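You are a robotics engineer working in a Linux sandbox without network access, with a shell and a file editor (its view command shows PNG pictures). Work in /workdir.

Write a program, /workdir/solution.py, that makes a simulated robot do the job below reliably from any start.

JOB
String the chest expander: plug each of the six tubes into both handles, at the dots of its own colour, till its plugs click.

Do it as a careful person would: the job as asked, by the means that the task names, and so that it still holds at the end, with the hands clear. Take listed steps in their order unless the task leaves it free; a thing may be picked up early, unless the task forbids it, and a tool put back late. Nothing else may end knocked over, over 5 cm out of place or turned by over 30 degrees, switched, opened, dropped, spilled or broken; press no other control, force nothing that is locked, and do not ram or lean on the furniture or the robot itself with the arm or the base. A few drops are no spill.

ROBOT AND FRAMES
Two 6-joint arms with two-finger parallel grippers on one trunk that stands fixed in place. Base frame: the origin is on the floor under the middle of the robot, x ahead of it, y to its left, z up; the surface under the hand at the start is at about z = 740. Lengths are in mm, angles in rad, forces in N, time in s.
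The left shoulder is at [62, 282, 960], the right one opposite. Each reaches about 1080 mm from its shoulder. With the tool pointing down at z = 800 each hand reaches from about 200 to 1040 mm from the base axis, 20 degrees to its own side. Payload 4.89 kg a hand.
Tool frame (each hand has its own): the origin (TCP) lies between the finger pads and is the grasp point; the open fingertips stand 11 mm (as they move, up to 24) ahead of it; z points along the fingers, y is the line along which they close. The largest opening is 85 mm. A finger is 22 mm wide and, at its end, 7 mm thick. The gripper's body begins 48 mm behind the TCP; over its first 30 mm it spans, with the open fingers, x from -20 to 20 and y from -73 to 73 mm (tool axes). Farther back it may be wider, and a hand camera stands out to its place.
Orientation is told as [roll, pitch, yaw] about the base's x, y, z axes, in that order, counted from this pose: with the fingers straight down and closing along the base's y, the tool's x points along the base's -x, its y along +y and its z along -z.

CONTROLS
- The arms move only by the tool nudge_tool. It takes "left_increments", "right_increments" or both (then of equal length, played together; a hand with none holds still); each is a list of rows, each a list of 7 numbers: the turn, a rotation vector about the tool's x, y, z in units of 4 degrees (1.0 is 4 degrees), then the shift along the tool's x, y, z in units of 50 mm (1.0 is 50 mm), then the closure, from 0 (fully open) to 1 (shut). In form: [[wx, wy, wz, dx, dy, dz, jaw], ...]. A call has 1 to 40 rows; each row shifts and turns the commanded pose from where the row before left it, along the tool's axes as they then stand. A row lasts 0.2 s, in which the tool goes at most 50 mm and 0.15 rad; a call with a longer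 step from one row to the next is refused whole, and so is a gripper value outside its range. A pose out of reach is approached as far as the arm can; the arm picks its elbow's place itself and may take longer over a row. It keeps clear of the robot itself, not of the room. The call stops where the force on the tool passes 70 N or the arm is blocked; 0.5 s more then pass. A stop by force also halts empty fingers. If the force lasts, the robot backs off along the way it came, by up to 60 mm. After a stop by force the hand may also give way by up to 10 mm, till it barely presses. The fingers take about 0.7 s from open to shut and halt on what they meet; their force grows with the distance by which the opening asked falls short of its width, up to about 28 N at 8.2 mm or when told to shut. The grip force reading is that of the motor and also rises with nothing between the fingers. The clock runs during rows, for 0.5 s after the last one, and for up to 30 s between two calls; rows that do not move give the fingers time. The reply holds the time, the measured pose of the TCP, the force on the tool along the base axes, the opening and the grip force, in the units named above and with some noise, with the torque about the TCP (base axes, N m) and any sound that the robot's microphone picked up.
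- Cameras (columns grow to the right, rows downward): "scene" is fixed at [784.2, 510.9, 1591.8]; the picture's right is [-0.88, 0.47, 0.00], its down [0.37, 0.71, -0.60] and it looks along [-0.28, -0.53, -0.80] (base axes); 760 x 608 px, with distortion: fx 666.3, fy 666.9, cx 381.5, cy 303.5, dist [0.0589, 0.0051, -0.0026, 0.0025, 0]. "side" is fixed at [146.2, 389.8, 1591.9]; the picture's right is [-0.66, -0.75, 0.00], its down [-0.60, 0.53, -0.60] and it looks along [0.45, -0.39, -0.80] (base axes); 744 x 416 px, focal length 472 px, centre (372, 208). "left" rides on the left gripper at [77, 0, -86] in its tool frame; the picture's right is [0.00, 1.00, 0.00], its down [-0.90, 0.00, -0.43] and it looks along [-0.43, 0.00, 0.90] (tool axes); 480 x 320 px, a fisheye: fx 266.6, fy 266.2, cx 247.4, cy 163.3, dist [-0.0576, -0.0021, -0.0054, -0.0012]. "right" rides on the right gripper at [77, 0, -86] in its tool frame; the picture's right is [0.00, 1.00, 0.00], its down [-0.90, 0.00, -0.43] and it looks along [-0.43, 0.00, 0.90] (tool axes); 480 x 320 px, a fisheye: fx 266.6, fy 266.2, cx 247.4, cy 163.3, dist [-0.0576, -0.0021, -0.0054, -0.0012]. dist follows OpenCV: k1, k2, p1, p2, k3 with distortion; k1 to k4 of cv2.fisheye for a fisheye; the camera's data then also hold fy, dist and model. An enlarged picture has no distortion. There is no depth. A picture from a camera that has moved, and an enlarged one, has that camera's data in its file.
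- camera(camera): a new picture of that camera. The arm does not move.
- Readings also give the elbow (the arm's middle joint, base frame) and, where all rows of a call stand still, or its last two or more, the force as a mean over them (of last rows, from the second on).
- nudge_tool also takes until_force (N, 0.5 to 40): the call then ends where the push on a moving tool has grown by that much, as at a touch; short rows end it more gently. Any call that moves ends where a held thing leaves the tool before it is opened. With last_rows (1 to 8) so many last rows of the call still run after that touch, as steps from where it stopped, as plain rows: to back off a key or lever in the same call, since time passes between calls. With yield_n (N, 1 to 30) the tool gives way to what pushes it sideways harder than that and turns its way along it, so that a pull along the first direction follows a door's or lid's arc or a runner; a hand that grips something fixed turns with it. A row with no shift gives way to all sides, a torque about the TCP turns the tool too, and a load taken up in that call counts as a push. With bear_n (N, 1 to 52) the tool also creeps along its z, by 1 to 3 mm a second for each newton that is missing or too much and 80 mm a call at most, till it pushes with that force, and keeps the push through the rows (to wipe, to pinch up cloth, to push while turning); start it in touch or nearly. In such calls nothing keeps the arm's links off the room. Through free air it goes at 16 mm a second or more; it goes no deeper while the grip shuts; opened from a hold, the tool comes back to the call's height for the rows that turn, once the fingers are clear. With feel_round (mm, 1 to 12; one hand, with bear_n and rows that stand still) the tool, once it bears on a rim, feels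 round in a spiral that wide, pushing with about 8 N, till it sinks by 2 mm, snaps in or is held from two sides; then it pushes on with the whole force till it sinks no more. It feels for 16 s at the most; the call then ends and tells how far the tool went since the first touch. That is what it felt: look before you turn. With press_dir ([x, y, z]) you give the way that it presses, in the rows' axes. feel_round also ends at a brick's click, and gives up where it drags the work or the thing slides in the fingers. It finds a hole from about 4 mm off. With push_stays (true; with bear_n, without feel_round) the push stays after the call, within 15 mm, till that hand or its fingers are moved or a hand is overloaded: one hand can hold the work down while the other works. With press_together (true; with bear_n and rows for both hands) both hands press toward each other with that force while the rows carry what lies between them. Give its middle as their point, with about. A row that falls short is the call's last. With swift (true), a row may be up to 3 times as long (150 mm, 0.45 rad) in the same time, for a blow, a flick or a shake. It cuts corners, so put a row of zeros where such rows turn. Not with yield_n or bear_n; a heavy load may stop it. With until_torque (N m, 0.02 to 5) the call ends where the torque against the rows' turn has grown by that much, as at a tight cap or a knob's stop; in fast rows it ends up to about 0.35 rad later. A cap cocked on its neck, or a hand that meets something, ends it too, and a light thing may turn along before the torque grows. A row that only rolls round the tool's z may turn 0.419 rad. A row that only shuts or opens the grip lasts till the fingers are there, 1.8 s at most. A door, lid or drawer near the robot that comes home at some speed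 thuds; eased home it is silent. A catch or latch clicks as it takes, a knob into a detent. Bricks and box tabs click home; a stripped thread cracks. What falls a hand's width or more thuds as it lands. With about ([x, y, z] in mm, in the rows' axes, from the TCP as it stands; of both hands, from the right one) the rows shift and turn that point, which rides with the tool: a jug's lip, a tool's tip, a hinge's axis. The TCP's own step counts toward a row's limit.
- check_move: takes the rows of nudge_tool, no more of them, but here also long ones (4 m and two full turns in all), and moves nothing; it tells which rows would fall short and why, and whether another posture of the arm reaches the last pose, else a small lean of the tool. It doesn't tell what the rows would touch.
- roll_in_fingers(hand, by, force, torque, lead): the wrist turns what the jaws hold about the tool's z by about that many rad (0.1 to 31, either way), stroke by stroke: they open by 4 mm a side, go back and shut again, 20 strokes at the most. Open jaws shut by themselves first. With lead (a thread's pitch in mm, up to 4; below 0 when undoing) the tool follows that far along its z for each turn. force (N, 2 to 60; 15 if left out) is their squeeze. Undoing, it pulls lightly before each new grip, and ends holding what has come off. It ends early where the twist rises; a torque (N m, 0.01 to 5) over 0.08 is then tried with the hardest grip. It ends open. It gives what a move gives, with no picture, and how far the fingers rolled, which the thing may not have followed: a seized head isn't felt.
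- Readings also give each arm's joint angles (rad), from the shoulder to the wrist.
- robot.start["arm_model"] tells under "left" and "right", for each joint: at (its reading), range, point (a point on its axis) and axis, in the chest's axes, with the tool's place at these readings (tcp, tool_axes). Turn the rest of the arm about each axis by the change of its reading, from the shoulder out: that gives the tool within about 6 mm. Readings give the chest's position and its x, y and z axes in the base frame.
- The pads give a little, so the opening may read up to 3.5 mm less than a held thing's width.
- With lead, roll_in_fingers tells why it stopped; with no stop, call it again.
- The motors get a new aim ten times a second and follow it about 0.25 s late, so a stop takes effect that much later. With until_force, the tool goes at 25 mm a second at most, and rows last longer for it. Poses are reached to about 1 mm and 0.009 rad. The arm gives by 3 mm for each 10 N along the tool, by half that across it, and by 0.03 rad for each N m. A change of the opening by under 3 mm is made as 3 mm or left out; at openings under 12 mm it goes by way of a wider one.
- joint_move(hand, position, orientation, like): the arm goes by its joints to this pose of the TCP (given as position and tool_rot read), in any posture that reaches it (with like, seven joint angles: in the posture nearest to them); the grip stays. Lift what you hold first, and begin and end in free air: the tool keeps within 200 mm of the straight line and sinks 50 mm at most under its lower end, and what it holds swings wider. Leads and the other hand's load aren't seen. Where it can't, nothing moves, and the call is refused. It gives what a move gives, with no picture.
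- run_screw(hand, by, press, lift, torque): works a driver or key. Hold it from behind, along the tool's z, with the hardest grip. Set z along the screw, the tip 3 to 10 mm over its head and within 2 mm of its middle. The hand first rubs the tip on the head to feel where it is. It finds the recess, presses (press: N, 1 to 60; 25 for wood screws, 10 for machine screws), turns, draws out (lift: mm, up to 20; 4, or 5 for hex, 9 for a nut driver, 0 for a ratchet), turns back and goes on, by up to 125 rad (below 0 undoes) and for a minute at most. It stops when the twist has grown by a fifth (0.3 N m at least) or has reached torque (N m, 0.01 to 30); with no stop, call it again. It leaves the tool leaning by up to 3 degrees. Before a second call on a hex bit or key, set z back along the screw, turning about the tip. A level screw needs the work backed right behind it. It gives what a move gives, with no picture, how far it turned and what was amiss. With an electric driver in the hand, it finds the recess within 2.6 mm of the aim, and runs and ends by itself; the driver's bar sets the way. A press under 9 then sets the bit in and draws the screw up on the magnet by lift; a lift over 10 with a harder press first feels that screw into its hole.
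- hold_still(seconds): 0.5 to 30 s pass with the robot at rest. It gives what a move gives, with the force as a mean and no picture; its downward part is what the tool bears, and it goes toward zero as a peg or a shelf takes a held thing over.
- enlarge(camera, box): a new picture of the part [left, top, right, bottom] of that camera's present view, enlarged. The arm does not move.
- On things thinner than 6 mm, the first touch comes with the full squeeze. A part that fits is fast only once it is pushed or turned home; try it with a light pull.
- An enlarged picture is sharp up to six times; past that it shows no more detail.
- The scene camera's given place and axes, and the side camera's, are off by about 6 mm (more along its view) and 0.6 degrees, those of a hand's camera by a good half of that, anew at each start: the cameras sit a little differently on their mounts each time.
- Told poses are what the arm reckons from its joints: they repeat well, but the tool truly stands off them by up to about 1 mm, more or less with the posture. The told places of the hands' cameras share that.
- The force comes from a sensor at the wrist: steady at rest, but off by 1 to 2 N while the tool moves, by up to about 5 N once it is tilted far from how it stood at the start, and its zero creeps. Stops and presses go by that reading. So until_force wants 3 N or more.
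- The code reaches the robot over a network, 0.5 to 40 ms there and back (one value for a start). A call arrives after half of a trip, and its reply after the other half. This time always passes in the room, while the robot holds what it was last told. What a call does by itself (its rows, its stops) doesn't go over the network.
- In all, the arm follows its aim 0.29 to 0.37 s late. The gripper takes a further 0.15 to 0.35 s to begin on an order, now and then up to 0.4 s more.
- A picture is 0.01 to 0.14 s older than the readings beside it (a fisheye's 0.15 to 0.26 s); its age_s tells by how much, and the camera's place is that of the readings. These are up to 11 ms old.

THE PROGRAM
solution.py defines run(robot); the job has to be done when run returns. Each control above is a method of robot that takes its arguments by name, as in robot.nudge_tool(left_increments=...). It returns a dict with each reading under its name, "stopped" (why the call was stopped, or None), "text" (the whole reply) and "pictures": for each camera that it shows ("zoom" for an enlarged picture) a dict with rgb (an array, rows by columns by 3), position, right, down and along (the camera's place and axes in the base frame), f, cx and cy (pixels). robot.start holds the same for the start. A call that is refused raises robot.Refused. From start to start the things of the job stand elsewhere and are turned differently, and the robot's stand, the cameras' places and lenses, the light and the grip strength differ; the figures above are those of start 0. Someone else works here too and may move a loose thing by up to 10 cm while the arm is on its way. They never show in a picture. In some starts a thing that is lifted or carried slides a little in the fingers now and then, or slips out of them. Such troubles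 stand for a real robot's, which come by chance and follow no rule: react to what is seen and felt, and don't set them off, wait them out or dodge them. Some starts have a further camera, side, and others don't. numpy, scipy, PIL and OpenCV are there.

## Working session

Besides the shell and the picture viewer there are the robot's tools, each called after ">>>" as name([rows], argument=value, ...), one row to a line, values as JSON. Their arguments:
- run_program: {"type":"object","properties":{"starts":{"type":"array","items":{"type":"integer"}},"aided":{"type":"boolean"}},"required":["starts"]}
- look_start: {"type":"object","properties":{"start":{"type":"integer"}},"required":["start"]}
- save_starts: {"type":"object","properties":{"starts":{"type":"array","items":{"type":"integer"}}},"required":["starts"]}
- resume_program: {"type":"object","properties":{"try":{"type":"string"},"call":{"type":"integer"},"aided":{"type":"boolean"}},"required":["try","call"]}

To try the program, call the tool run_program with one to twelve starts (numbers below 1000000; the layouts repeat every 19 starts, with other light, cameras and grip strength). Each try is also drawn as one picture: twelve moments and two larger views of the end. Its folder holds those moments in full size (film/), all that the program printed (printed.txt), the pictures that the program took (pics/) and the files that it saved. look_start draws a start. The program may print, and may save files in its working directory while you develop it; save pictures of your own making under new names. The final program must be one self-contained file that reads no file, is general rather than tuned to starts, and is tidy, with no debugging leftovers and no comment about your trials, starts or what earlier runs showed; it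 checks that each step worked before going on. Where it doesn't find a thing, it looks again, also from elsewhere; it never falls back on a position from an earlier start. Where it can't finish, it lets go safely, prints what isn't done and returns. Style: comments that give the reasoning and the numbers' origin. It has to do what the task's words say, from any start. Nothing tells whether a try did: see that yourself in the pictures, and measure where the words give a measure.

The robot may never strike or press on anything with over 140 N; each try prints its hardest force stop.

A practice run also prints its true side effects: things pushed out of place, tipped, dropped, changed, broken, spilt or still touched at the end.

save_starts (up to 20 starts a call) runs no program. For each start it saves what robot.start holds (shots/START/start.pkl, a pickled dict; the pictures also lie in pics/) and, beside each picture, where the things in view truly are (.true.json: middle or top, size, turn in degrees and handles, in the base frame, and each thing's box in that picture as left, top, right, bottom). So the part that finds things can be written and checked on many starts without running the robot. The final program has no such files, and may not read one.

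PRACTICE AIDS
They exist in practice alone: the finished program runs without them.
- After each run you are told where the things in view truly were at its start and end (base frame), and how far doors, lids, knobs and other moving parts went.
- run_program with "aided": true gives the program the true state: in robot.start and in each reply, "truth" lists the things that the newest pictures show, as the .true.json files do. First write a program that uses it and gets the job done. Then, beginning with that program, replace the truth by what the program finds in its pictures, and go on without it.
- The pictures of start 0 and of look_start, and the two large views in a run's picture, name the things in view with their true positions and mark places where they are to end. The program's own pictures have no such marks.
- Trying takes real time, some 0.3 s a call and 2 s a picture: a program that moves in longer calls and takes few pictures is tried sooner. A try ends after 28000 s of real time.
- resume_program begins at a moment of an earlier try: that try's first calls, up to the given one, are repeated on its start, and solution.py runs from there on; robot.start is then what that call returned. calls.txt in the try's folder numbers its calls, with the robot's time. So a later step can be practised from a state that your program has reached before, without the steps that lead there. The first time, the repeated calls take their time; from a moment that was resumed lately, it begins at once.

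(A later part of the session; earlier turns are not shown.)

```bash
cd /workdir && head -c 600 runs/010_start0/calls.txt; echo; sed -n 24,36p runs/010_start0/calls.txt | cut -c1-220; ls runs/010_start0; du -sh runs/010_start0
```

```text
1 7.6 s nudge_tool
2 7.6 s enlarge
3 7.8 s enlarge
4 10.0 s nudge_tool
5 10.0 s enlarge
6 10.1 s enlarge
7 13.2 s nudge_tool
8 13.2 s enlarge
9 13.3 s enlarge
10 17.8 s nudge_tool
11 17.8 s enlarge
12 17.9 s enlarge
13 21.8 s nudge_tool
14 21.8 s enlarge
15 21.9 s enlarge
16 23.7 s nudge_tool
17 25.4 s nudge_tool
18 28.2 s nudge_tool
19 31.0 s nudge_tool
20 32.0 s nudge_tool
21 35.1 s nudge_tool
22 35.1 s enlarge
23 35.1 s enlarge
24 35.1 s enlarge
25 35.1 s enlarge
26 36.0 s check_move
27 39.0 s nudge_tool
28 39.0 s enlarge
29 39.1 s enlarge
30 40.1 s nudge_tool
31 42.0 s nudge_tool
32 44.1 s
24 35.1 s enlarge
25 35.1 s enlarge
26 36.0 s check_move
27 39.0 s nudge_tool
28 39.0 s enlarge
29 39.1 s enlarge
30 40.1 s nudge_tool
31 42.0 s nudge_tool
32 44.1 s nudge_tool
33 45.1 s nudge_tool
34 47.1 s nudge_tool
35 48.2 s nudge_tool
36 51.2 s nudge_tool
calls.txt
film
film.png
log.pkl
pics
printed.txt
solution.py
82M	runs/010_start0
```

View /workdir/runs/010_start1/film.png

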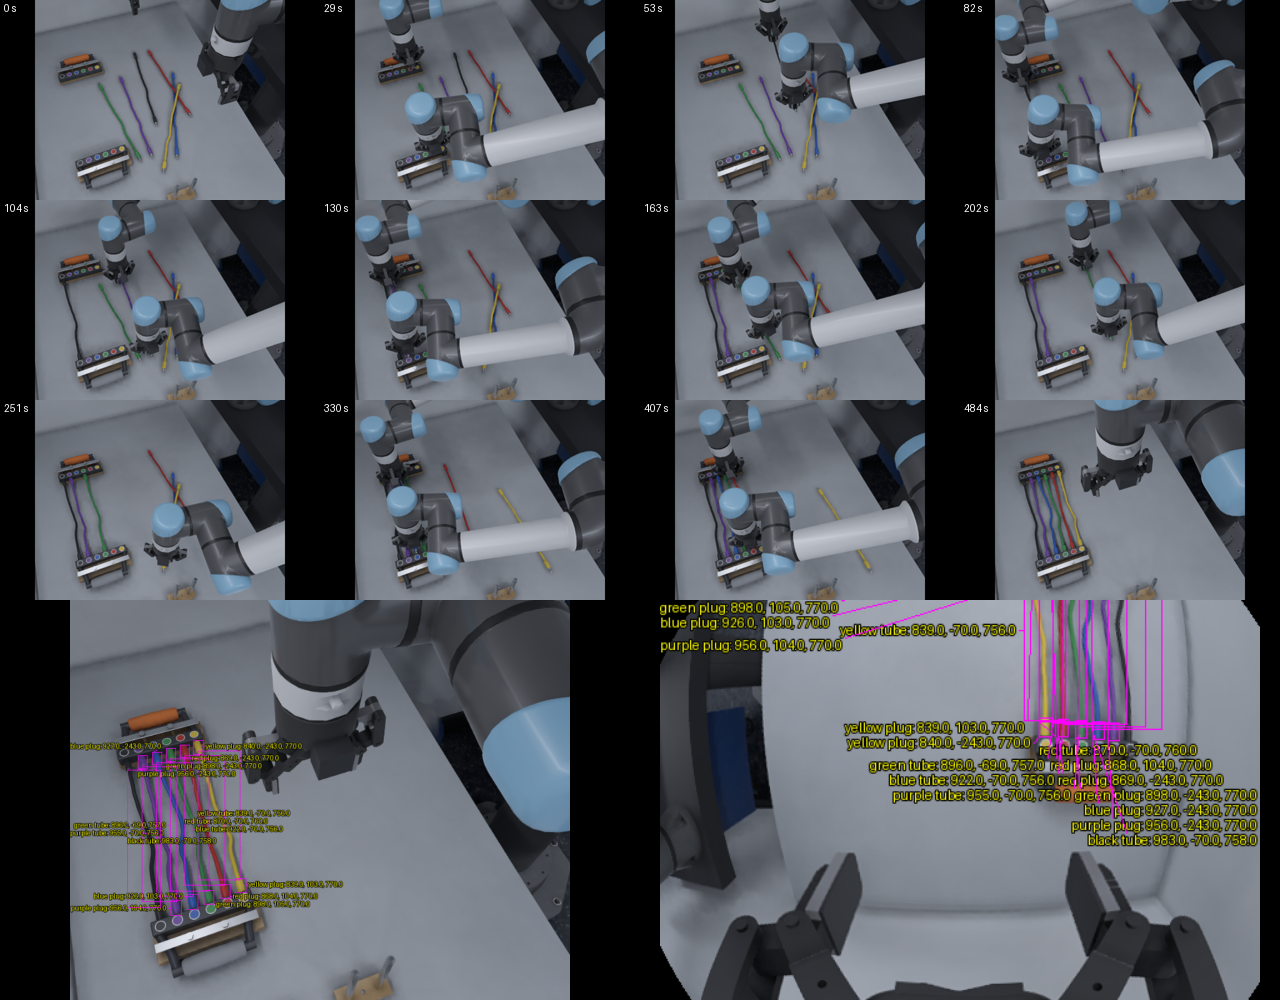

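```bash
cd /workdir && wc -l src/*.py dbg.py && cat src/a_head.py src/b_geom.py src/c_arms.py
```

```text
   63 src/a_head.py
   73 src/b_geom.py
  160 src/c_arms.py
  127 src/d_handles.py
  236 src/e_tubes.py
  242 src/f_plan.py
  273 src/g_job.py
   43 dbg.py
 1217 total
"""Strings the chest expander: six coloured tubes go between two clamped handles.

Plan: find the handles, and calibrate each hand's camera on its handle's dots.
Then, over and over: survey the table, take a tube that lies on top with one
hand at each plug, carry it to the dots of its colour and push each plug home
till it snaps. A tube whose plugs are hemmed in, or whose lane is still crossed
by a loose tube, is first laid on a free part of the table.

Lengths are in mm, angles in rad, forces in N.
"""
import copy
import math
from collections import Counter
from dataclasses import dataclass, replace

import cv2
import numpy as np
from scipy import ndimage
from scipy.optimize import least_squares, linear_sum_assignment
from scipy.spatial import cKDTree
from scipy.spatial.transform import Rotation
from scipy.sparse import coo_matrix
from scipy.sparse.csgraph import dijkstra

HANDS = ("left", "right")
SIDE = {"left": 1.0, "right": -1.0}
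EX, EY, EZ = np.eye(3)

# The robot, from its description.
TABLE = 740.0
TOOL_DOWN = np.diag([-1.0, 1.0, -1.0])
MOUNT_AT = np.array([77.0, 0.0, -86.0])
MOUNT_AXES = np.array([[0.0, 1.0, 0.0], [-0.9028, 0.0, -0.43], [-0.43, 0.0, 0.9028]])
FULL_OPENING = 85.0
TIPS = 24.5              # nearly shut, the fingertips stand this far ahead of the TCP
PAD = 11.0               # half a finger's width

# The handles, measured in calibrated close-ups.
DOT_HEIGHT = 42.5        # the dots lie this far over the table
DOT_RAISE = 1.0          # and this far over the top of their bar
DOT_PITCH = 29.0
DOT_RING = 8.5           # radius of the white ring round a dot
FACE = 13.0              # the bar's inner face stands this far in front of the dots
SOCKET_DROP = 13.2       # and a socket's axis this far under them
HANDLE_SPAN = (330.0, 450.0)   # a tube of 395 mm fits only rows of dots this far apart

# The tubes, measured in the same way. Hues are in degrees, in the plane of pigment().
HUES = {"yellow": 82, "red": 32, "green": 158, "blue": -112, "purple": -55}
COLOURS = (*HUES, "black")
TUBE_RADIUS, PLUG_RADIUS = 4.5, 7.0
BARREL, PIN = 27.0, 15.0         # lengths of a plug's coloured body and of its steel pin
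TUBE_LENGTH = 367.0              # from one barrel's front to the other's

MAP_HALF = (370, 395)            # what the two cameras see from 520 mm up, past the fingers
GRIP = 16.5                      # a barrel is held this far behind its front: the fingers
                                 # then stay 5 mm off the handle when the plug is home
HOVER = 60.0                     # fingertips over the table, for a close look
CARRY = 105.0                    # and for carrying: the handles are 50 high, a tube sags

# Yaw, tilt and distance of the calibration pictures. Turning and tilting the hand tells
# an error of the mount from one of the handle's place. The last three are spares.
CALIBRATION_POSES = ((0, 0, 300), (0, -0.35, 200), (0.7, 0, 200), (-1.4, 0, 200), (0, 0.2, 200),
                     (-0.7, -0.2, 240), (0.4, -0.2, 260), (-1.1, 0.15, 220))


# ---------------------------------------------------------------- geometry

def unit(v):
    v = np.asarray(v, float)
    return v / np.maximum(np.linalg.norm(v, axis=-1, keepdims=True), 1e-12)


def heading(angle):
    return np.array([np.cos(angle), np.sin(angle), 0.0])


def angle_of(v):
    return float(np.arctan2(v[1], v[0]))


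def wrap(angle):
    return (angle + np.pi) % (2 * np.pi) - np.pi


def tool_axes(yaw, tilt=0.0):
    """Fingers down, the camera looking towards `yaw`; tilt swings the wrist that way."""
    return (Rotation.from_rotvec(yaw * EZ).as_matrix() @ TOOL_DOWN
            @ Rotation.from_rotvec(tilt * EY).as_matrix())


def turned(pose, pivot, turn):
    """The pose after a turn, given as a rotation vector, about `pivot`."""
    matrix = Rotation.from_rotvec(turn).as_matrix()
    return pivot + matrix @ (pose[0] - pivot), matrix @ pose[1]


class View:
    """A picture and the camera that took it."""

    def __init__(self, picture):
        self.rgb = picture.get("rgb")
        self.at = np.array(picture["position"], float)
        self.axes = np.array([picture["right"], picture["down"], picture["along"]], float)
        self.focal = np.array([picture["f"], picture.get("fy", picture["f"])], float)
        self.centre = np.array([picture["cx"], picture["cy"]], float)
        self.fisheye = picture.get("model") == "fisheye"
        self.dist = picture.get("dist")

    def placed(self, pose, mount):
        """The same picture, its camera placed from a tool pose and a mount."""
        view = copy.copy(self)
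        view.pose = pose
        view.at = pose[0] + pose[1] @ mount[0]
        view.axes = mount[1] @ pose[1].T
        return view

    def project(self, points):
        q = (np.asarray(points, float) - self.at) @ self.axes.T
        xy = q[..., :2] / np.maximum(q[..., 2:], 1e-3)
        if self.dist is not None:
            r2 = (xy ** 2).sum(-1, keepdims=True)
            if self.fisheye:
                t = np.minimum(np.arctan(np.sqrt(r2)), 1.25)
                xy = unit(xy) * t * np.polyval([*self.dist[::-1], 1.0], t * t)
            else:
                k1, k2, p1, p2, k3 = self.dist
                tangential = np.array([p2, p1])
                xy = (xy * (np.polyval([k3, k2, k1, 1.0], r2) + 2 * (xy @ tangential)[..., None])
                      + r2 * tangential)
        return xy * self.focal + self.centre

    def sample(self, image, points, outside=0.0):
        """The values of `image` (shaped like this picture) at a 2-D array of points."""
        uv = np.clip(self.project(points), -1e4, 1e4).astype(np.float32)
        return cv2.remap(image, uv[..., 0], uv[..., 1], cv2.INTER_LINEAR,
                         borderMode=cv2.BORDER_CONSTANT, borderValue=(outside,) * 3)


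# ---------------------------------------------------------------- the arms

class Reach:
    """Tells which tool poses an arm reaches, from the robot's model of that arm."""

    def __init__(self, model, chest):
        point, axis = np.array(model["point"], float), np.array(model["axis"], float)
        wrist = point[6] + axis[6] * ((point[5] - point[6]) @ axis[6])
        self.shoulder = point[0] + chest
        self.length = sum(np.linalg.norm(np.cross(point[b] - point[a], axis[1]))
                          for a, b in ((1, 3), (3, 4)))
        self.sideways = (wrist - point[0]) @ axis[1]
        self.knuckle = abs((wrist - point[5]) @ axis[5])
        self.hand = np.linalg.norm(wrist - model["tcp"])
        self.roll = model["range"][6][1]

    def allows(self, at, axes, spare=10.0):
        """True if the elbow keeps `spare` mm of bend and the last joint 0.1 rad of roll."""
        wrist = at - self.hand * axes[:, 2] - self.shoulder
        swing = angle_of(wrist) - np.arcsin(np.clip(self.sideways / np.hypot(*wrist[:2]), -1, 1))
        across = heading(swing + np.pi / 2)
        ahead = unit(np.cross(axes[:, 2], across))
        stretch = np.linalg.norm(wrist - self.knuckle * ahead - self.sideways * across)
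        roll = np.arccos(np.clip(-axes[:, 0] @ ahead, -1, 1))
        return stretch < self.length - spare and roll < self.roll - 0.1

    def lean(self, at, axes, pivot, about, spare=10.0):
        """The least turn about a line that brings the pose in reach; None over 0.6 rad."""
        for angle in np.outer(np.arange(0, 0.6, 0.01), [1, -1]).ravel():
            if self.allows(*turned((at, axes), pivot, angle * about), spare):
                return angle
        return None


class Arms:
    """Turns target poses into rows, and takes pictures with calibrated cameras."""

    def __init__(self, robot):
        self.robot = robot
        self.reply = robot.start
        self.aim = {h: self.pose(h) for h in HANDS}
        self.opening = {h: FULL_OPENING for h in HANDS}
        self.mount = {h: (MOUNT_AT, MOUNT_AXES) for h in HANDS}
        self.lens = {h: View(robot.start["pictures"][h]) for h in HANDS}
        self.reach = {h: Reach(robot.start["arm_model"][h], robot.start["chest position"])
                      for h in HANDS}

    def pose(self, hand):
        turn = Rotation.from_euler("xyz", self.reply[hand + "_tool_rot"]).as_matrix()
        return np.array(self.reply[hand + "_position"], float), turn @ TOOL_DOWN

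    def force(self, hand):
        return np.array(self.reply[hand + "_force"], float)

    def width(self, hand):
        return float(self.reply[hand + "_gripper_width"])

    def rows(self, hand, path):
        rows, (at, axes) = [], self.aim[hand]
        closure = float(np.clip(1 - self.opening[hand] / FULL_OPENING, 0, 1))
        for new_at, new_axes in path:
            turn = Rotation.from_matrix(axes.T @ new_axes).as_rotvec() / np.radians(4)
            rows.append([*map(float, turn), *map(float, axes.T @ (new_at - at) / 50), closure])
            at, axes = new_at, new_axes
        return rows

    def paths(self, targets, step):
        """Straight, eased paths of equal length from the aims to the targets."""
        yaws, tilts = {}, {}
        for h, (_, axes) in targets.items():
            # The wrist can't pass through pointing backwards, so it turns by the front.
            yaws[h] = angle_of(-axes[:, 0]) - angle_of(-self.aim[h][1][:, 0])
            tilts[h] = Rotation.from_matrix(
                self.aim[h][1].T @ Rotation.from_rotvec(-yaws[h] * EZ).as_matrix() @ axes).as_rotvec()
        need = max(max(math.dist(targets[h][0], self.aim[h][0]) / step,
                       (abs(yaws[h]) + np.linalg.norm(tilts[h])) / 0.14) for h in targets)
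        speeds = np.ones(max(1, math.ceil(need)))
        if need > 2 and step > 5:
            speeds = np.r_[0.3, 0.7, speeds[2:], 0.7, 0.3]
        return {h: [(self.aim[h][0] + s * (targets[h][0] - self.aim[h][0]),
                     Rotation.from_rotvec(s * yaws[h] * EZ).as_matrix() @ self.aim[h][1]
                     @ Rotation.from_rotvec(s * tilts[h]).as_matrix())
                    for s in np.cumsum(speeds) / speeds.sum()] for h in targets}

    def possible(self, paths):
        """Asks the robot if it could go through these poses, clear of itself."""
        reply = self.robot.check_move(**{h + "_increments": self.rows(h, p) for h, p in paths.items()})
        return "fall short" not in reply["text"]

    def follow(self, paths, free=True, **options):
        """Plays the paths. Returns False if a force, a block or the reach ended them."""
        count = len(next(iter(paths.values())))
        for first in range(0, count, 40):
            part = {h: p[first:first + 40] for h, p in paths.items()}
            rows = {h + "_increments": self.rows(h, p) for h, p in part.items()}
            self.reply = self.robot.nudge_tool(**rows, **options)
            stopped = bool(self.reply["stopped"]) or "out of reach" in self.reply["text"]
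            for h, p in part.items():
                at, axes = self.pose(h)
                miss = Rotation.from_matrix(axes @ p[-1][1].T).as_rotvec()
                # The robot keeps its own aim between calls. Poses are reached to 1 mm
                # and 0.009 rad, so a small miss is mostly scatter and is taken over
                # only in part; under load it is the arm giving way, and not at all.
                share = 0.3 if free else 0.0
                if stopped or np.linalg.norm(at - p[-1][0]) > (3 if free else 15):
                    share = 1.0
                self.aim[h] = (p[-1][0] + share * (at - p[-1][0]),
                               Rotation.from_rotvec(share * miss).as_matrix() @ p[-1][1])
            if stopped:
                return False
        return True

    def move(self, targets, step=45.0, rest=0, **options):
        """Moves the hands together; `rest` rows of standing still follow."""
        paths = {h: p + p[-1:] * rest for h, p in self.paths(targets, step).items()}
        return self.follow(paths, **options)

    def shift(self, shifts, **options):
        return self.move({h: (self.aim[h][0] + s, self.aim[h][1]) for h, s in shifts.items()},
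                         **options)

    def carry(self, targets, step=35.0):
        """A move in which two hands swing round each other instead of cutting the corner."""
        paths = self.paths(targets, step)
        if len(paths) == 2:
            before, after = (math.dist(p["left"][0], p["right"][0]) for p in (self.aim, targets))
            for k, span in enumerate(np.linspace(before, after, len(paths["left"]) + 1)[1:]):
                chord = paths["left"][k][0] - paths["right"][k][0]
                more = max(span - np.linalg.norm(chord), 0) / 2 * unit(chord)
                for h in HANDS:
                    paths[h][k] = (paths[h][k][0] + SIDE[h] * more, paths[h][k][1])
        return self.follow(paths)

    def touch(self, hand, depth):
        """Lowers the hand by up to `depth`; the TCP's height at a touch, else None."""
        if self.shift({hand: -depth * EZ}, step=1.0, until_force=5, free=False):
            return None
        return self.pose(hand)[0][2]

    def set_opening(self, openings):
        self.opening.update(openings)
        self.follow({h: [self.aim[h]] * 3 for h in openings}, free=False)

    def look(self, hand, points=None):
        """A picture of the hand's camera, enlarged on `points` if they are given.

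        A picture is up to 0.26 s old, so the move before it ends with two still rows.
        """
        pose = self.pose(hand)
        if points is None:
            reply = self.robot.camera(camera=hand)
        else:
            lens = self.lens[hand].placed(pose, self.mount[hand])
            uv, size = lens.project(points), np.array(lens.rgb.shape[1::-1])
            low = np.clip(np.floor(uv.min(0)), 0, size - 40)
            high = np.clip(np.ceil(uv.max(0)), low + 40, size)
            reply = self.robot.enlarge(camera=hand, box=[int(v) for v in (*low, *high)])
        return View(next(iter(reply["pictures"].values()))).placed(pose, self.mount[hand])
```

```bash
cd /workdir && cat src/g_job.py dbg.py
```

```text
# ---------------------------------------------------------------- the job

class Job:
    def __init__(self, robot):
        self.robot, self.arms = robot, Arms(robot)
        self.handles, self.planner = None, None
        self.strung, self.failures = set(), Counter()
        self.held = {}     # for each hand that grips: its spot
        self.depth = {}    # and how far ahead of the TCP the plug's axis lies

    # Getting to know the bench

    def find_handles(self):
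        rows = [row for picture in self.robot.start["pictures"].values()
                for row in find_dot_rows(View(picture))]
        for x, y in ((600, 150), (680, 300), (480, 300)):
            if pair_handles(rows):
                break
            self.arms.move({h: (np.array([x, SIDE[h] * y, 1080.0]), tool_axes(0)) for h in HANDS}, rest=2)
            views = [self.arms.look(h) for h in HANDS]
            views.append(View(self.robot.camera(camera="scene")["pictures"]["scene"]))
            rows += [row for view in views for row in find_dot_rows(view)]
        self.handles = pair_handles(rows)
        return self.handles is not None

    def facing(self, hand):
        return angle_of(-self.handles[hand].inward)

    def camera_pose(self, hand, yaw, tilt, distance):
        """A pose whose camera looks at this hand's handle, leaned into reach."""
        target, reach = self.handles[hand].centre, self.arms.reach[hand]
        axes = tool_axes(self.facing(hand) + SIDE[hand] * yaw, tilt)
        pose = (target - axes @ (MOUNT_AXES[2] * distance + MOUNT_AT), axes)
        about = unit(np.cross(EZ, target - reach.shoulder))
        return turned(pose, target, (reach.lean(*pose, target, about, 25) or 0) * about)

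    def calibrate(self):
        """Finds each camera's true mount, its handle's true place and the dots' colours."""
        arms, sightings, misses = self.arms, {h: [] for h in HANDS}, {}
        for count, (yaw, tilt, distance) in enumerate(CALIBRATION_POSES):
            if count >= 5 and all(len(sightings[h]) >= 5 for h in HANDS):
                break
            arms.move({h: self.camera_pose(h, yaw, tilt, distance) for h in HANDS}, rest=2)
            for h, handle in self.handles.items():
                # The first picture takes in much table: it is the colours' white balance,
                # and a far camera may have put the handle 35 mm off.
                along, inward = (115, (-40, 40)) if sightings[h] else (150, (-60, 160))
                view = arms.look(h, [handle.point(a, b) for a in (-along, along) for b in inward])
                rows = [] if sightings[h] else find_dot_rows(view, handle.centre, (170, 170))
                if rows:
                    handle = Handle(rows[0][1], heading(rows[0][2] - SIDE[h] * np.pi / 2))
                rings = find_rings(view, handle)
                if rings is not None:
                    sightings[h].append((view, view.project(rings)))
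                    arms.mount[h], self.handles[h], misses[h] = fit_mount(sightings[h], handle)
        if any(len(sightings[h]) < 3 or misses[h] > 0.6 for h in HANDS):
            return False
        for h, handle in self.handles.items():
            view = sightings[h][0][0]
            handle.colours = read_colours(view.placed(view.pose, arms.mount[h]), handle)
        return True

    def feel_handles(self):
        """Takes each bar's height by touch: the told heights are off by up to 1.3 mm."""
        arms = self.arms
        arms.opening = {h: 0.0 for h in HANDS}
        for height in (50, 6):
            arms.move({h: (handle.point(-2 * DOT_PITCH, 0, TIPS + height), tool_axes(self.facing(h)))
                       for h, handle in self.handles.items()}, step=45 if height > 6 else 20)
        for h, handle in self.handles.items():
            touched = arms.touch(h, 12)
            if touched is not None and abs(touched - TIPS + DOT_RAISE - handle.centre[2]) < 3:
                handle.centre[2] = touched - TIPS + DOT_RAISE
        arms.shift({h: 60 * EZ for h in HANDS})

    def bench(self, ahead, left, up):
        """A point measured from the table between the handles."""
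        left_handle, right_handle = self.handles["left"], self.handles["right"]
        along = unit(left_handle.along + right_handle.along)
        middle = np.r_[(left_handle.centre + right_handle.centre)[:2] / 2, TABLE]
        return middle + ahead * along + left * np.cross(EZ, along) + up * EZ

    def standby(self, hand):
        return self.bench(-380, SIDE[hand] * 260, 400), tool_axes(self.facing(hand))

    def survey(self, ahead, left):
        """Maps the table round this point, each hand's camera taking its own half."""
        self.arms.opening = {h: FULL_OPENING for h in HANDS}
        axes = {h: tool_axes(self.facing(h), 0.12) for h in HANDS}
        self.arms.move({h: (self.bench(ahead, left + SIDE[h] * 145, 520) - axes[h] @ MOUNT_AT, axes[h])
                        for h in HANDS}, rest=2)
        views = [self.arms.look(h, [self.bench(ahead + a, left + SIDE[h] * b, 0)
                                    for a in (-10 * half, 380 * half) for b in (0, 400)])
                 for h in HANDS for half in (-1, 1)]
        survey = Survey(views, self.bench(ahead, left, 0),
                        self.bench(1, 0, 0) - self.bench(0, 0, 0), self.handles)
        self.planner = Planner(survey, self.handles, self.arms.reach, self.strung)

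    # Picking up and putting down

    def refind(self, hand, colour, spot):
        """The spot as a close look shows it, or None if the tube isn't there any more."""
        spot = replace(spot, point=np.r_[spot.point[:2], TABLE + spot.thickness / 2])
        view = self.arms.look(hand, plane_grid(spot.point, EX, EY, 50, 50, 50).reshape(-1, 3))
        image, sight = tint(pigment(view), colour), spot.point - view.at
        spot = fit_spot(lambda points: view.sample(image, points), spot, sight @ spot.ahead / sight[2])
        return spot if spot.score > 0.65 else None

    def lost(self):
        """The hands whose fingers no longer stand as far apart as their spot is thick."""
        return [h for h, spot in self.held.items()
                if not -5 < self.arms.width(h) - spot.thickness < 2]

    def grasp(self, step):
        """Grips the step's spots and lifts the tube. False if that didn't work."""
        arms = self.arms
        for h, spot in step.spots.items():
            arms.opening[h] = spot.thickness + 6 + np.clip(2 * spot.room - 4, 0, 6)
        if not arms.move({h: step.spots[h].pose(HOVER) if h in step.spots else self.standby(h)
                          for h in HANDS}, rest=2):
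            return False
        spots = {h: self.refind(h, step.colour, spot) for h, spot in step.spots.items()}
        if not (all(spots.values())
                and arms.move({h: spot.pose(28) for h, spot in spots.items()}, step=20)
                and arms.move({h: spot.pose(3) for h, spot in spots.items()}, step=5, until_force=6)):
            return False
        # Touching the table makes sure that no finger stands on a tube, and tells how deep
        # the plug will sit in the fingers. These grow by up to 0.8 mm as they shut.
        for h in spots:
            touched = arms.touch(h, 7)
            if touched is None:
                return False
            arms.move({h: (np.r_[arms.aim[h][0][:2], touched + 1.3], arms.aim[h][1])}, rest=1)
            shorter = 13.5 * (arms.width(h) / FULL_OPENING) ** 2.4
            self.depth[h] = arms.pose(h)[0][2] - touched + TIPS - shorter - PLUG_RADIUS
        self.held = spots
        arms.set_opening({h: 0.0 for h in spots})
        if self.lost():
            self.release()
            return False
        height = CARRY if len(spots) == 2 else HOVER
        return arms.move({h: spot.pose(height) for h, spot in spots.items()}, step=25) and not self.lost()

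    def release(self, more=8.0):
        """Opens by `more` mm and draws back along the fingers."""
        arms, held, self.held = self.arms, self.held, {}
        arms.set_opening({h: spot.thickness + more for h, spot in held.items()})
        for distance, step in ((25, 8), (55, 30)):
            arms.shift({h: -distance * arms.aim[h][1][:, 2] for h in held}, step=step)

    def put_down(self, places):
        """Takes the held spots to these places and lets go. False if a hand loses its hold."""
        arms = self.arms
        # One hand comes down while it still pulls, which keeps the tube straight.
        height = CARRY if len(places) == 2 else 30
        arms.carry({h: place.pose(height) for h, place in places.items()})
        if self.lost():
            return False
        arms.move({h: place.pose(25) for h, place in places.items()}, step=25)
        arms.move({h: place.pose(2.5) for h, place in places.items()}, step=5, until_force=6)
        self.release()
        return True

    def set_aside(self, colour):
        """Puts down whatever is still held after a step went wrong."""
        arms = self.arms
        while self.held:
            tips = [arms.pose(h)[0] + (PIN + GRIP) * unit(arms.pose(h)[0] - arms.pose(other)[0])
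                    for h, other in (HANDS, HANDS[::-1])]
            lost = self.lost()
            self.held = {h: spot for h, spot in self.held.items() if h not in lost}
            tube, places = self.planner.loose[colour], None
            if len(self.held) == 2:
                places = self.planner.places(tube, self.held)
            elif self.held:
                (hand, spot), = self.held.items()
                at, axes = arms.pose(hand)
                spot = replace(spot, point=np.r_[at[:2], spot.point[2]],
                               ahead=unit(axes[:, 0] * [1, 1, 0]) * (1 if spot.flipped else -1))
                tail = spot.point - TUBE_LENGTH * spot.ahead
                place = self.planner.tow_from(tube, hand, spot, tail)[1]
                places = place and {hand: place}
                other = HANDS[hand == "left"]
                arms.shift({other: 60 * EZ})
                arms.move({other: self.standby(other)})
            if self.held:
                self.put_down(places or self.held)

    # Plugging in

    def gap(self, hand, home):
        """How far the TCP still is from where the plug would be home."""
        return (self.arms.pose(hand)[0] - home[0]) @ self.handles[hand].inward

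    def push(self, hand, home, gap, **options):
        """Moves the plug along its socket's axis; returns the force that it then pushes with."""
        inward = self.handles[hand].inward
        self.arms.move({hand: (home[0] + gap * inward, home[1])}, step=2.0, free=False, **options)
        return self.arms.force(hand) @ inward

    def string(self, colour):
        arms = self.arms
        poses = {h: socket_poses(self.handles[h], arms.reach[h], colour, self.depth[h]) for h in HANDS}
        home = {h: poses[h][0] for h in HANDS}
        if not arms.carry({h: poses[h][1] for h in HANDS}) or self.lost():
            return False
        ready = {h: (home[h][0] + (PIN + 5) * self.handles[h].inward, home[h][1]) for h in HANDS}
        if not (arms.move({h: (at - 25 * axes[:, 2], axes) for h, (at, axes) in ready.items()}, step=25)
                and arms.move(ready, step=5, until_force=8) and arms.move(ready, rest=2)):
            return False
        self.in_hand(colour, 'ready')
        for h in HANDS:
            for gap in range(16, 6, -2):
                force = self.push(h, home[h], gap)
                self.note(h, home[h], force)
                if force > 9 and self.gap(h, home[h]) > PIN - 3:
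                    self.in_hand(colour, 'miss')
                    arms.move(ready, step=4, free=False)
                    arms.move({h: poses[h][1] for h in HANDS}, step=25)
                    return False
        for h in HANDS:
            for gap in np.arange(6, -12, -1.5):
                force = self.push(h, home[h], gap)
                self.note(h, home[h], force)
                if arms.reply.get("heard") or self.gap(h, home[h]) < -3.5:
                    break
            self.push(h, home[h], self.gap(h, home[h]))
        self.in_hand(colour, 'home')
        self.release(4.5)
        self.strung.add(colour)
        return True

    # The whole

    def choose(self):
        """The best step that hasn't failed too often and that the arms can do."""
        for step in self.planner.steps():
            if step and self.failures[step.kind, step.colour] < 2:
                poses = {h: [spot.pose(HOVER), spot.pose()]
                         + ([step.places[h].pose(CARRY), step.places[h].pose()] if step.places else [])
                         for h, spot in step.spots.items()}
                count = len(next(iter(poses.values())))
                if self.arms.possible({h: poses.get(h, [self.standby(h)] * count) for h in HANDS}):
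                    return step
        return None

    def work(self):
        for _ in range(30):
            if len(self.strung) == len(COLOURS):
                break
            self.survey(-190, 20)
            step = self.choose()
            if step is None:
                break
            done = self.grasp(step) and (self.put_down(step.places) if step.places else self.string(step.colour))
            self.report(step, done)
            if done:
                for kind in ("string", "park", "tow"):
                    self.failures[kind, step.colour] = 0
            else:
                self.failures[step.kind, step.colour] += 1
                self.set_aside(step.colour)
                self.arms.shift({h: 60 * EZ for h in step.spots})


def run(robot):
    job = Job(robot)
    if job.find_handles() and job.calibrate():
        job.feel_handles()
        job.work()
        job.survey(-190, 20)

import pickle
LOG=dict(hand=[],push=[],surveys=[],refind=[])
def _in_hand(self,colour,tag):
    for h in self.held:
        at,ax=self.arms.pose(h)
        v=self.arms.look(h,[at+ax@np.array([a,b,18.]) for a in (-45,22) for b in (-15,15)])
        LOG['hand'].append(dict(colour=colour,tag=tag,hand=h,view=v.__dict__,mount=self.arms.mount[h],depth=self.depth[h],socket=self.handles[h].socket(colour),inward=self.handles[h].inward,width=self.arms.width(h),t=self.arms.reply['t']))
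Job.in_hand=_in_hand
def _note(self,h,home,f):
    LOG['push'].append((len(self.strung),h,self.gap(h,home),f,self.arms.force(h),self.arms.reply.get('heard'),self.arms.reply['stopped'],self.arms.reply[h+'_grip_force']))
Job.note=_note
_g=Job.grasp
def _grasp(self,step):
    r=_g(self,step)
    if r and step.kind=='string':
        self.arms.shift({h:0*EZ for h in self.held},rest=1); self.in_hand(step.colour,'lift')
    return r
Job.grasp=_grasp
_r=Job.refind
def _refind(self,h,c,spot):
    r=_r(self,h,c,spot); LOG['refind'].append((h,c,spot.__dict__,r and r.__dict__))
    if r is None: print('[refind',h,c,']',end=' ')
    return r
Job.refind=_refind
def _report(self,step,done):
    print(f"{step.kind[0]}:{step.colour[:3]}"+('' if done else f"FAIL(t={self.arms.reply['t']},{self.arms.reply['stopped']},w={[self.arms.width(h) for h in HANDS]})"),end=' ')
Job.report=_report
_f=Arms.follow
def _follow(self,paths,free=True,**o):
    r=_f(self,paths,free,**o)
    if not r and 'until_force' not in o: print('[stop',self.reply['t'],self.reply['stopped'],[k for k in self.reply if 'reach' in k],']',end=' ')
    if self.reply.get('heard') not in (None,'snap'): print('[heard',self.reply['t'],self.reply['heard'],']',end=' ')
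    return r
Arms.follow=_follow
_S=Survey.__init__
def _Sinit(self,views,centre,along,handles):
    LOG['surveys'].append(([v.__dict__ for v in views],centre,along,{h:x.__dict__ for h,x in handles.items()})); _S(self,views,centre,along,handles)
Survey.__init__=_Sinit
_run=run
def run(robot):
    try: _run(robot)
    finally: pickle.dump(LOG,open('log.pkl','wb'))
```

```bash
cd /workdir && cat src/f_plan.py
```

```text
# ---------------------------------------------------------------- planning

@dataclass
class Step:
    """String, park or tow a tube: where each hand grips it, and where those spots go."""
    kind: str
    colour: str
    spots: dict
    places: dict = None


class Planner:
    """Finds room for the fingers, and decides which tube is next and what it needs."""

    def __init__(self, survey, handles, reach, strung):
        self.survey, self.handles, self.reach, self.strung = survey, handles, reach, strung
        self.loose = {c: tube for c, tube in survey.tubes.items() if c not in strung}
        self.lanes = {c: resampled(np.array([handles[h].socket(c) for h in HANDS]), 4.0)
                      for c in COLOURS}
        self.rims = np.vstack([resampled(h.box()[[0, 2, 6, 4, 0]], 4.0) for h in handles.values()])

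    def obstacles(self, tube):
        """Rows of x, y, radius and how far a finger sticks out at that thing's height.

        From its pad outwards a finger is 7 mm thick at the tip, 11.5 from 6 mm up,
        13.3 from 11 mm up and 31 at the knuckle, 45 mm up.
        """
        def rows(points, radius, finger):
            return np.c_[points[:, :2], np.ones((len(points), 2)) * np.c_[radius, finger]]

        return np.vstack([rows(self.rims, 6, 26)]
                         + [rows(self.lanes[c], PLUG_RADIUS, 22) for c in self.strung]
                         + [rows(t.line, t.radius, np.where(t.radius > TUBE_RADIUS, 12.0, 9.5))
                            for t in self.loose.values() if t is not tube])

    def spots(self, tube):
        """The plugs, and spots 8 mm apart between them, from left to right."""
        spots = [Spot(tube.line[k], unit(tube.line[k - 5] - tube.line[k + 5]), False,
                      station=tube.run[k])
                 for k in np.nonzero(tube.from_tip > PIN + BARREL + PAD + 4)[0][::4]]
        left, right = tube.plugs
        if left.score > 0.6:
            spots.insert(0, replace(left, station=PIN + GRIP))
        if right.score > 0.6:
            spots.append(replace(right, ahead=-right.ahead, station=tube.run[-1] - PIN - GRIP))
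        things = self.obstacles(tube)
        for spot in spots:
            offset = things[:, :2] - spot.point[:2]
            along = np.abs(offset @ spot.ahead[:2]) - PAD
            across = (np.abs(offset @ np.cross(EZ, spot.ahead)[:2])
                      - (spot.thickness / 2 + 3 + things[:, 3]))
            gap = (np.hypot(np.maximum(along, 0), np.maximum(across, 0))
                   + np.minimum(np.maximum(along, across), 0) - things[:, 2])
            spot.room = float(gap.min())
        return spots

    def usable(self, hand, spot):
        """True if the hand gets there, and its body and camera keep off the clutter.

        The bench's walls are 230 mm behind the handles' middle and 520 to its right.
        The gripper sticks out by up to 92 mm, the wrist by 190 towards its own side.
        """
        at, axes = spot.pose()
        body = at + np.array([[0, 45, 0], [0, -45, 0], [70, 0, 0], [-35, 0, 0]]) @ axes.T
        behind, left = self.survey.axes @ (at - sum(h.centre for h in self.handles.values()) / 2)
        return (behind < 125 and left > -300 and abs(angle_of(-axes[:, 0])) < 2.55
                and self.survey.sample(self.survey.to_clutter, body, 99.0).min() > 25
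                and all(self.reach[hand].allows(*spot.pose(up)) for up in (0, CARRY)))

    def lean(self, colour):
        return max(abs(socket_poses(self.handles[h], self.reach[h], colour)[2]) for h in HANDS)

    def lane_ready(self, colour):
        """True if stringing this colour now shuts no loose tube in.

        A hand that has to lean for a far socket needs the next nearer one empty.
        """
        farther = self.handles["left"].colours[self.handles["left"].colours.index(colour) + 1:][:1]
        return (all(t.distance(self.lanes[colour]).min() > 40
                    for c, t in self.loose.items() if c != colour)
                and all(c not in self.loose or self.lean(c) < 0.12 for c in farther))

    def string(self, tube):
        """The step that strings the tube as it lies, if both plugs lie flat and free."""
        if not tube.whole:
            return None
        spots = self.spots(tube)
        spots = {"left": spots[0], "right": replace(spots[-1], ahead=-spots[-1].ahead)}
        # A tube that crosses another is back on the table within 45 mm.
        ends = tube.line[tube.from_tip < PIN + BARREL + 45]
        flat = all(t.distance(ends).min() > 6 for t in self.loose.values() if t is not tube)
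        if flat and all(s.room > 0 and self.usable(h, s) for h, s in spots.items()):
            return Step("string", tube.colour, spots)
        return None

    def clearance(self, tube, points):
        """How far these points are from all that a parked tube has to keep away from."""
        others = [t.line for t in self.loose.values() if t is not tube]
        fixed = cKDTree(np.vstack([self.rims, *self.lanes.values()])[:, :2])
        gaps = [fixed.query(points[..., :2])[0] - 15,
                self.survey.sample(self.survey.to_clutter, points) - 15]
        if others:
            gaps.append(cKDTree(np.vstack(others)[:, :2]).query(points[..., :2])[0])
        return np.min(gaps, 0)

    def strips(self, tube):
        """Middles and directions of free strips for a tube, the best first."""
        # Within 300 mm of the trunk the arms are cramped.
        middles = self.survey.grid[245:506:20, 30:-30:10].reshape(-1, 3)
        found = []
        for turn in (0, 0.15, -0.15, 0.3, -0.3):
            left = heading(angle_of(self.survey.axes[1]) + turn)
            points = middles[:, None] + np.linspace(-1, 1, 21)[:, None] * (TUBE_LENGTH / 2 + PIN) * left
            gap = self.clearance(tube, points).min(1)
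            worth = (np.minimum(gap, 50) - 15 * abs(turn)
                     - 0.02 * np.linalg.norm(middles - self.survey.grid[370, 370], axis=1))
            found += [(worth[k], middles[k], left)
                      for k in np.nonzero((gap > 20) & (points[..., 0].min(1) > 300))[0]]
        return [strip[1:] for strip in sorted(found, key=lambda strip: -strip[0])]

    def places(self, tube, spots):
        """Where these two spots go for the tube to lie straight on the best free strip."""
        # 2 % of slack, so that the hands never pull against each other.
        for middle, left in self.strips(tube)[:150]:
            places = {h: replace(s, ahead=SIDE[h] * left,
                                 point=middle + 0.98 * (tube.run[-1] / 2 - s.station) * left)
                      for h, s in spots.items()}
            if all(self.usable(h, p) for h, p in places.items()):
                return places
        return None

    def pair(self, tube):
        """The best two spots to carry the tube by, and what they are worth."""
        free = [s for s in self.spots(tube) if s.room > 0]
        ways = {h: [way for s in free for flipped in (False, True)
                    if not (s.on_plug and SIDE[h] * (s.station - tube.run[-1] / 2) > 0)
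                    and self.usable(h, way := replace(s, ahead=SIDE[h] * s.ahead, flipped=flipped))]
                for h in HANDS}
        best, best_worth = None, -np.inf
        for left in ways["left"]:
            for right in ways["right"]:
                # A camera sticks out 92 mm, the gripper's other side 54.
                needed = 215 - 38 * (left.flipped + right.flipped)
                if min(right.station - left.station, math.dist(left.point, right.point)) < needed:
                    continue
                overhang = max(left.station, tube.run[-1] - right.station)
                worth = (right.station - left.station - overhang
                         + sum(8 * min(s.room, 10) - 40 * s.flipped for s in (left, right)))
                if worth > best_worth:
                    best, best_worth = {"left": left, "right": right}, worth
        return best, best_worth

    def park(self, tube):
        """The step that lays the tube on a free strip with both hands."""
        spots = self.pair(tube)[0]
        places = spots and self.places(tube, spots)
        return places and Step("park", tube.colour, spots, places)

    def tow_from(self, tube, hand, spot, start):
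        """The best place to drag this spot to while the far end lies at `start`, and its worth.

        The tube is stiff enough to trail its end like a rod. The place is good if two
        hands can take the tube there, and if it is then out of the lanes.
        """
        lead = min(spot.station, tube.run[-1] - spot.station)
        leash, options = TUBE_LENGTH + 2 * PIN - lead, []
        for turn in np.arange(-1.75, 1.8, 0.25):
            tail = start
            for count in range(1, 24):
                head = spot.point + 20 * count * heading(angle_of(spot.ahead) + turn)
                ahead = unit((head - tail) * [1, 1, 0])
                tail = head - leash * ahead
                place = replace(spot, point=head, ahead=ahead)
                if count % 3 == 2 and self.usable(hand, place):
                    laid = straight_tube(tube.colour, head + lead * ahead, tail)
                    fingers = self.clearance(tube, head[None])[0]
                    if fingers > 30 and laid.distance(self.rims).min() > 8:
                        in_lanes = sum(laid.distance(lane).min() < 40 for lane in self.lanes.values())
                        on_strung = any(laid.distance(self.lanes[c]).min() < 40 for c in self.strung)
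                        options.append((-20 * in_lanes - 300 * on_strung - 4 * count - 40 * abs(turn)
                                        - 150 * abs(ahead @ self.survey.axes[0]), place, laid))
        options = sorted(options, key=lambda option: -option[0])[:15]
        rated = [(worth + max(self.pair(laid)[1], -200), place) for worth, place, laid in options]
        return max(rated, key=lambda option: option[0], default=(-np.inf, None))

    def tow(self, tube):
        """The step that drags the tube by whichever end is free."""
        best, best_worth = None, -np.inf
        spots = self.spots(tube)
        for hand, half in (("left", spots[:len(spots) // 2]), ("right", spots[len(spots) // 2:][::-1])):
            # Little room is accepted only if no spot has more; a loose neighbour gives way.
            free = [replace(s, ahead=SIDE[hand] * s.ahead, flipped=flipped) for least in (2, -3)
                    for s in half if s.room > least for flipped in (False, True)]
            spot = next((s for s in free if self.usable(hand, s)), None)
            if spot:
                worth, place = self.tow_from(tube, hand, spot, tube.line[-1 if hand == "left" else 0])
                worth += 30 * min(spot.room, 3) - min(spot.station, tube.run[-1] - spot.station)
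                if worth > best_worth:
                    best, best_worth = Step("tow", tube.colour, {hand: spot}, {hand: place}), worth
        return best

    def urgency(self, tube, depth=0):
        """How much the tube is in the way: of lanes, or of tubes that it lies on."""
        lanes = sum(tube.distance(self.lanes[c]).min() <= 40 for c in self.loose if c != tube.colour)
        below = [t for t in self.loose.values() if tube.colour in t.under and depth < 4]
        return lanes + sum(0.5 + self.urgency(t, depth + 1) for t in below)

    def steps(self):
        """Possible next steps, the best first; None where an idea doesn't work out."""
        tubes = [self.loose[c] for c in self.handles["left"].colours[::-1] if c in self.loose]
        top = [t for t in tubes if not t.under & set(self.loose)] or tubes
        yield from (self.string(t) for t in top if self.lane_ready(t.colour))
        rated = [(self.urgency(t) + 2 * self.lane_ready(t.colour), t) for t in top]
        top = [t for _, t in sorted(rated, key=lambda pair: -pair[0])]
        in_the_way = [t for t in top if self.urgency(t) or self.lane_ready(t.colour)]
        yield from map(self.park, in_the_way)
        yield from map(self.tow, in_the_way)
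        yield from map(self.park, top)
        yield from map(self.tow, tubes)
        yield from map(self.string, tubes)


def straight_tube(colour, tip, other_tip):
    ahead = unit(tip - other_tip)
    return Tube(colour, resampled(np.array([tip - PIN * ahead, other_tip + PIN * ahead]), 2.0),
                [Spot(end - (PIN + GRIP) * way, way, True, 1.0)
                 for end, way in ((tip, ahead), (other_tip, -ahead))])


def socket_poses(handle, reach, colour, depth=TIPS + 1 - PLUG_RADIUS):
    """The tool's pose with the plug home, the pose to come down from, and the lean.

    Far sockets are out of reach for an upright hand. The plug is round, so the hand
    may lean about it. `depth` is how far ahead of the TCP the plug's axis lies.
    """
    socket = handle.socket(colour)
    home = (socket + GRIP * handle.inward + depth * EZ, tool_axes(angle_of(-handle.inward)))
    above = (home[0] + (PIN + 5) * handle.inward + (CARRY - 23) * EZ, home[1])
    lean = max((reach.lean(*pose, socket, handle.inward) or 0.0 for pose in (home, above)), key=abs)
    return *(turned(pose, socket, lean * handle.inward) for pose in (home, above)), lean
```

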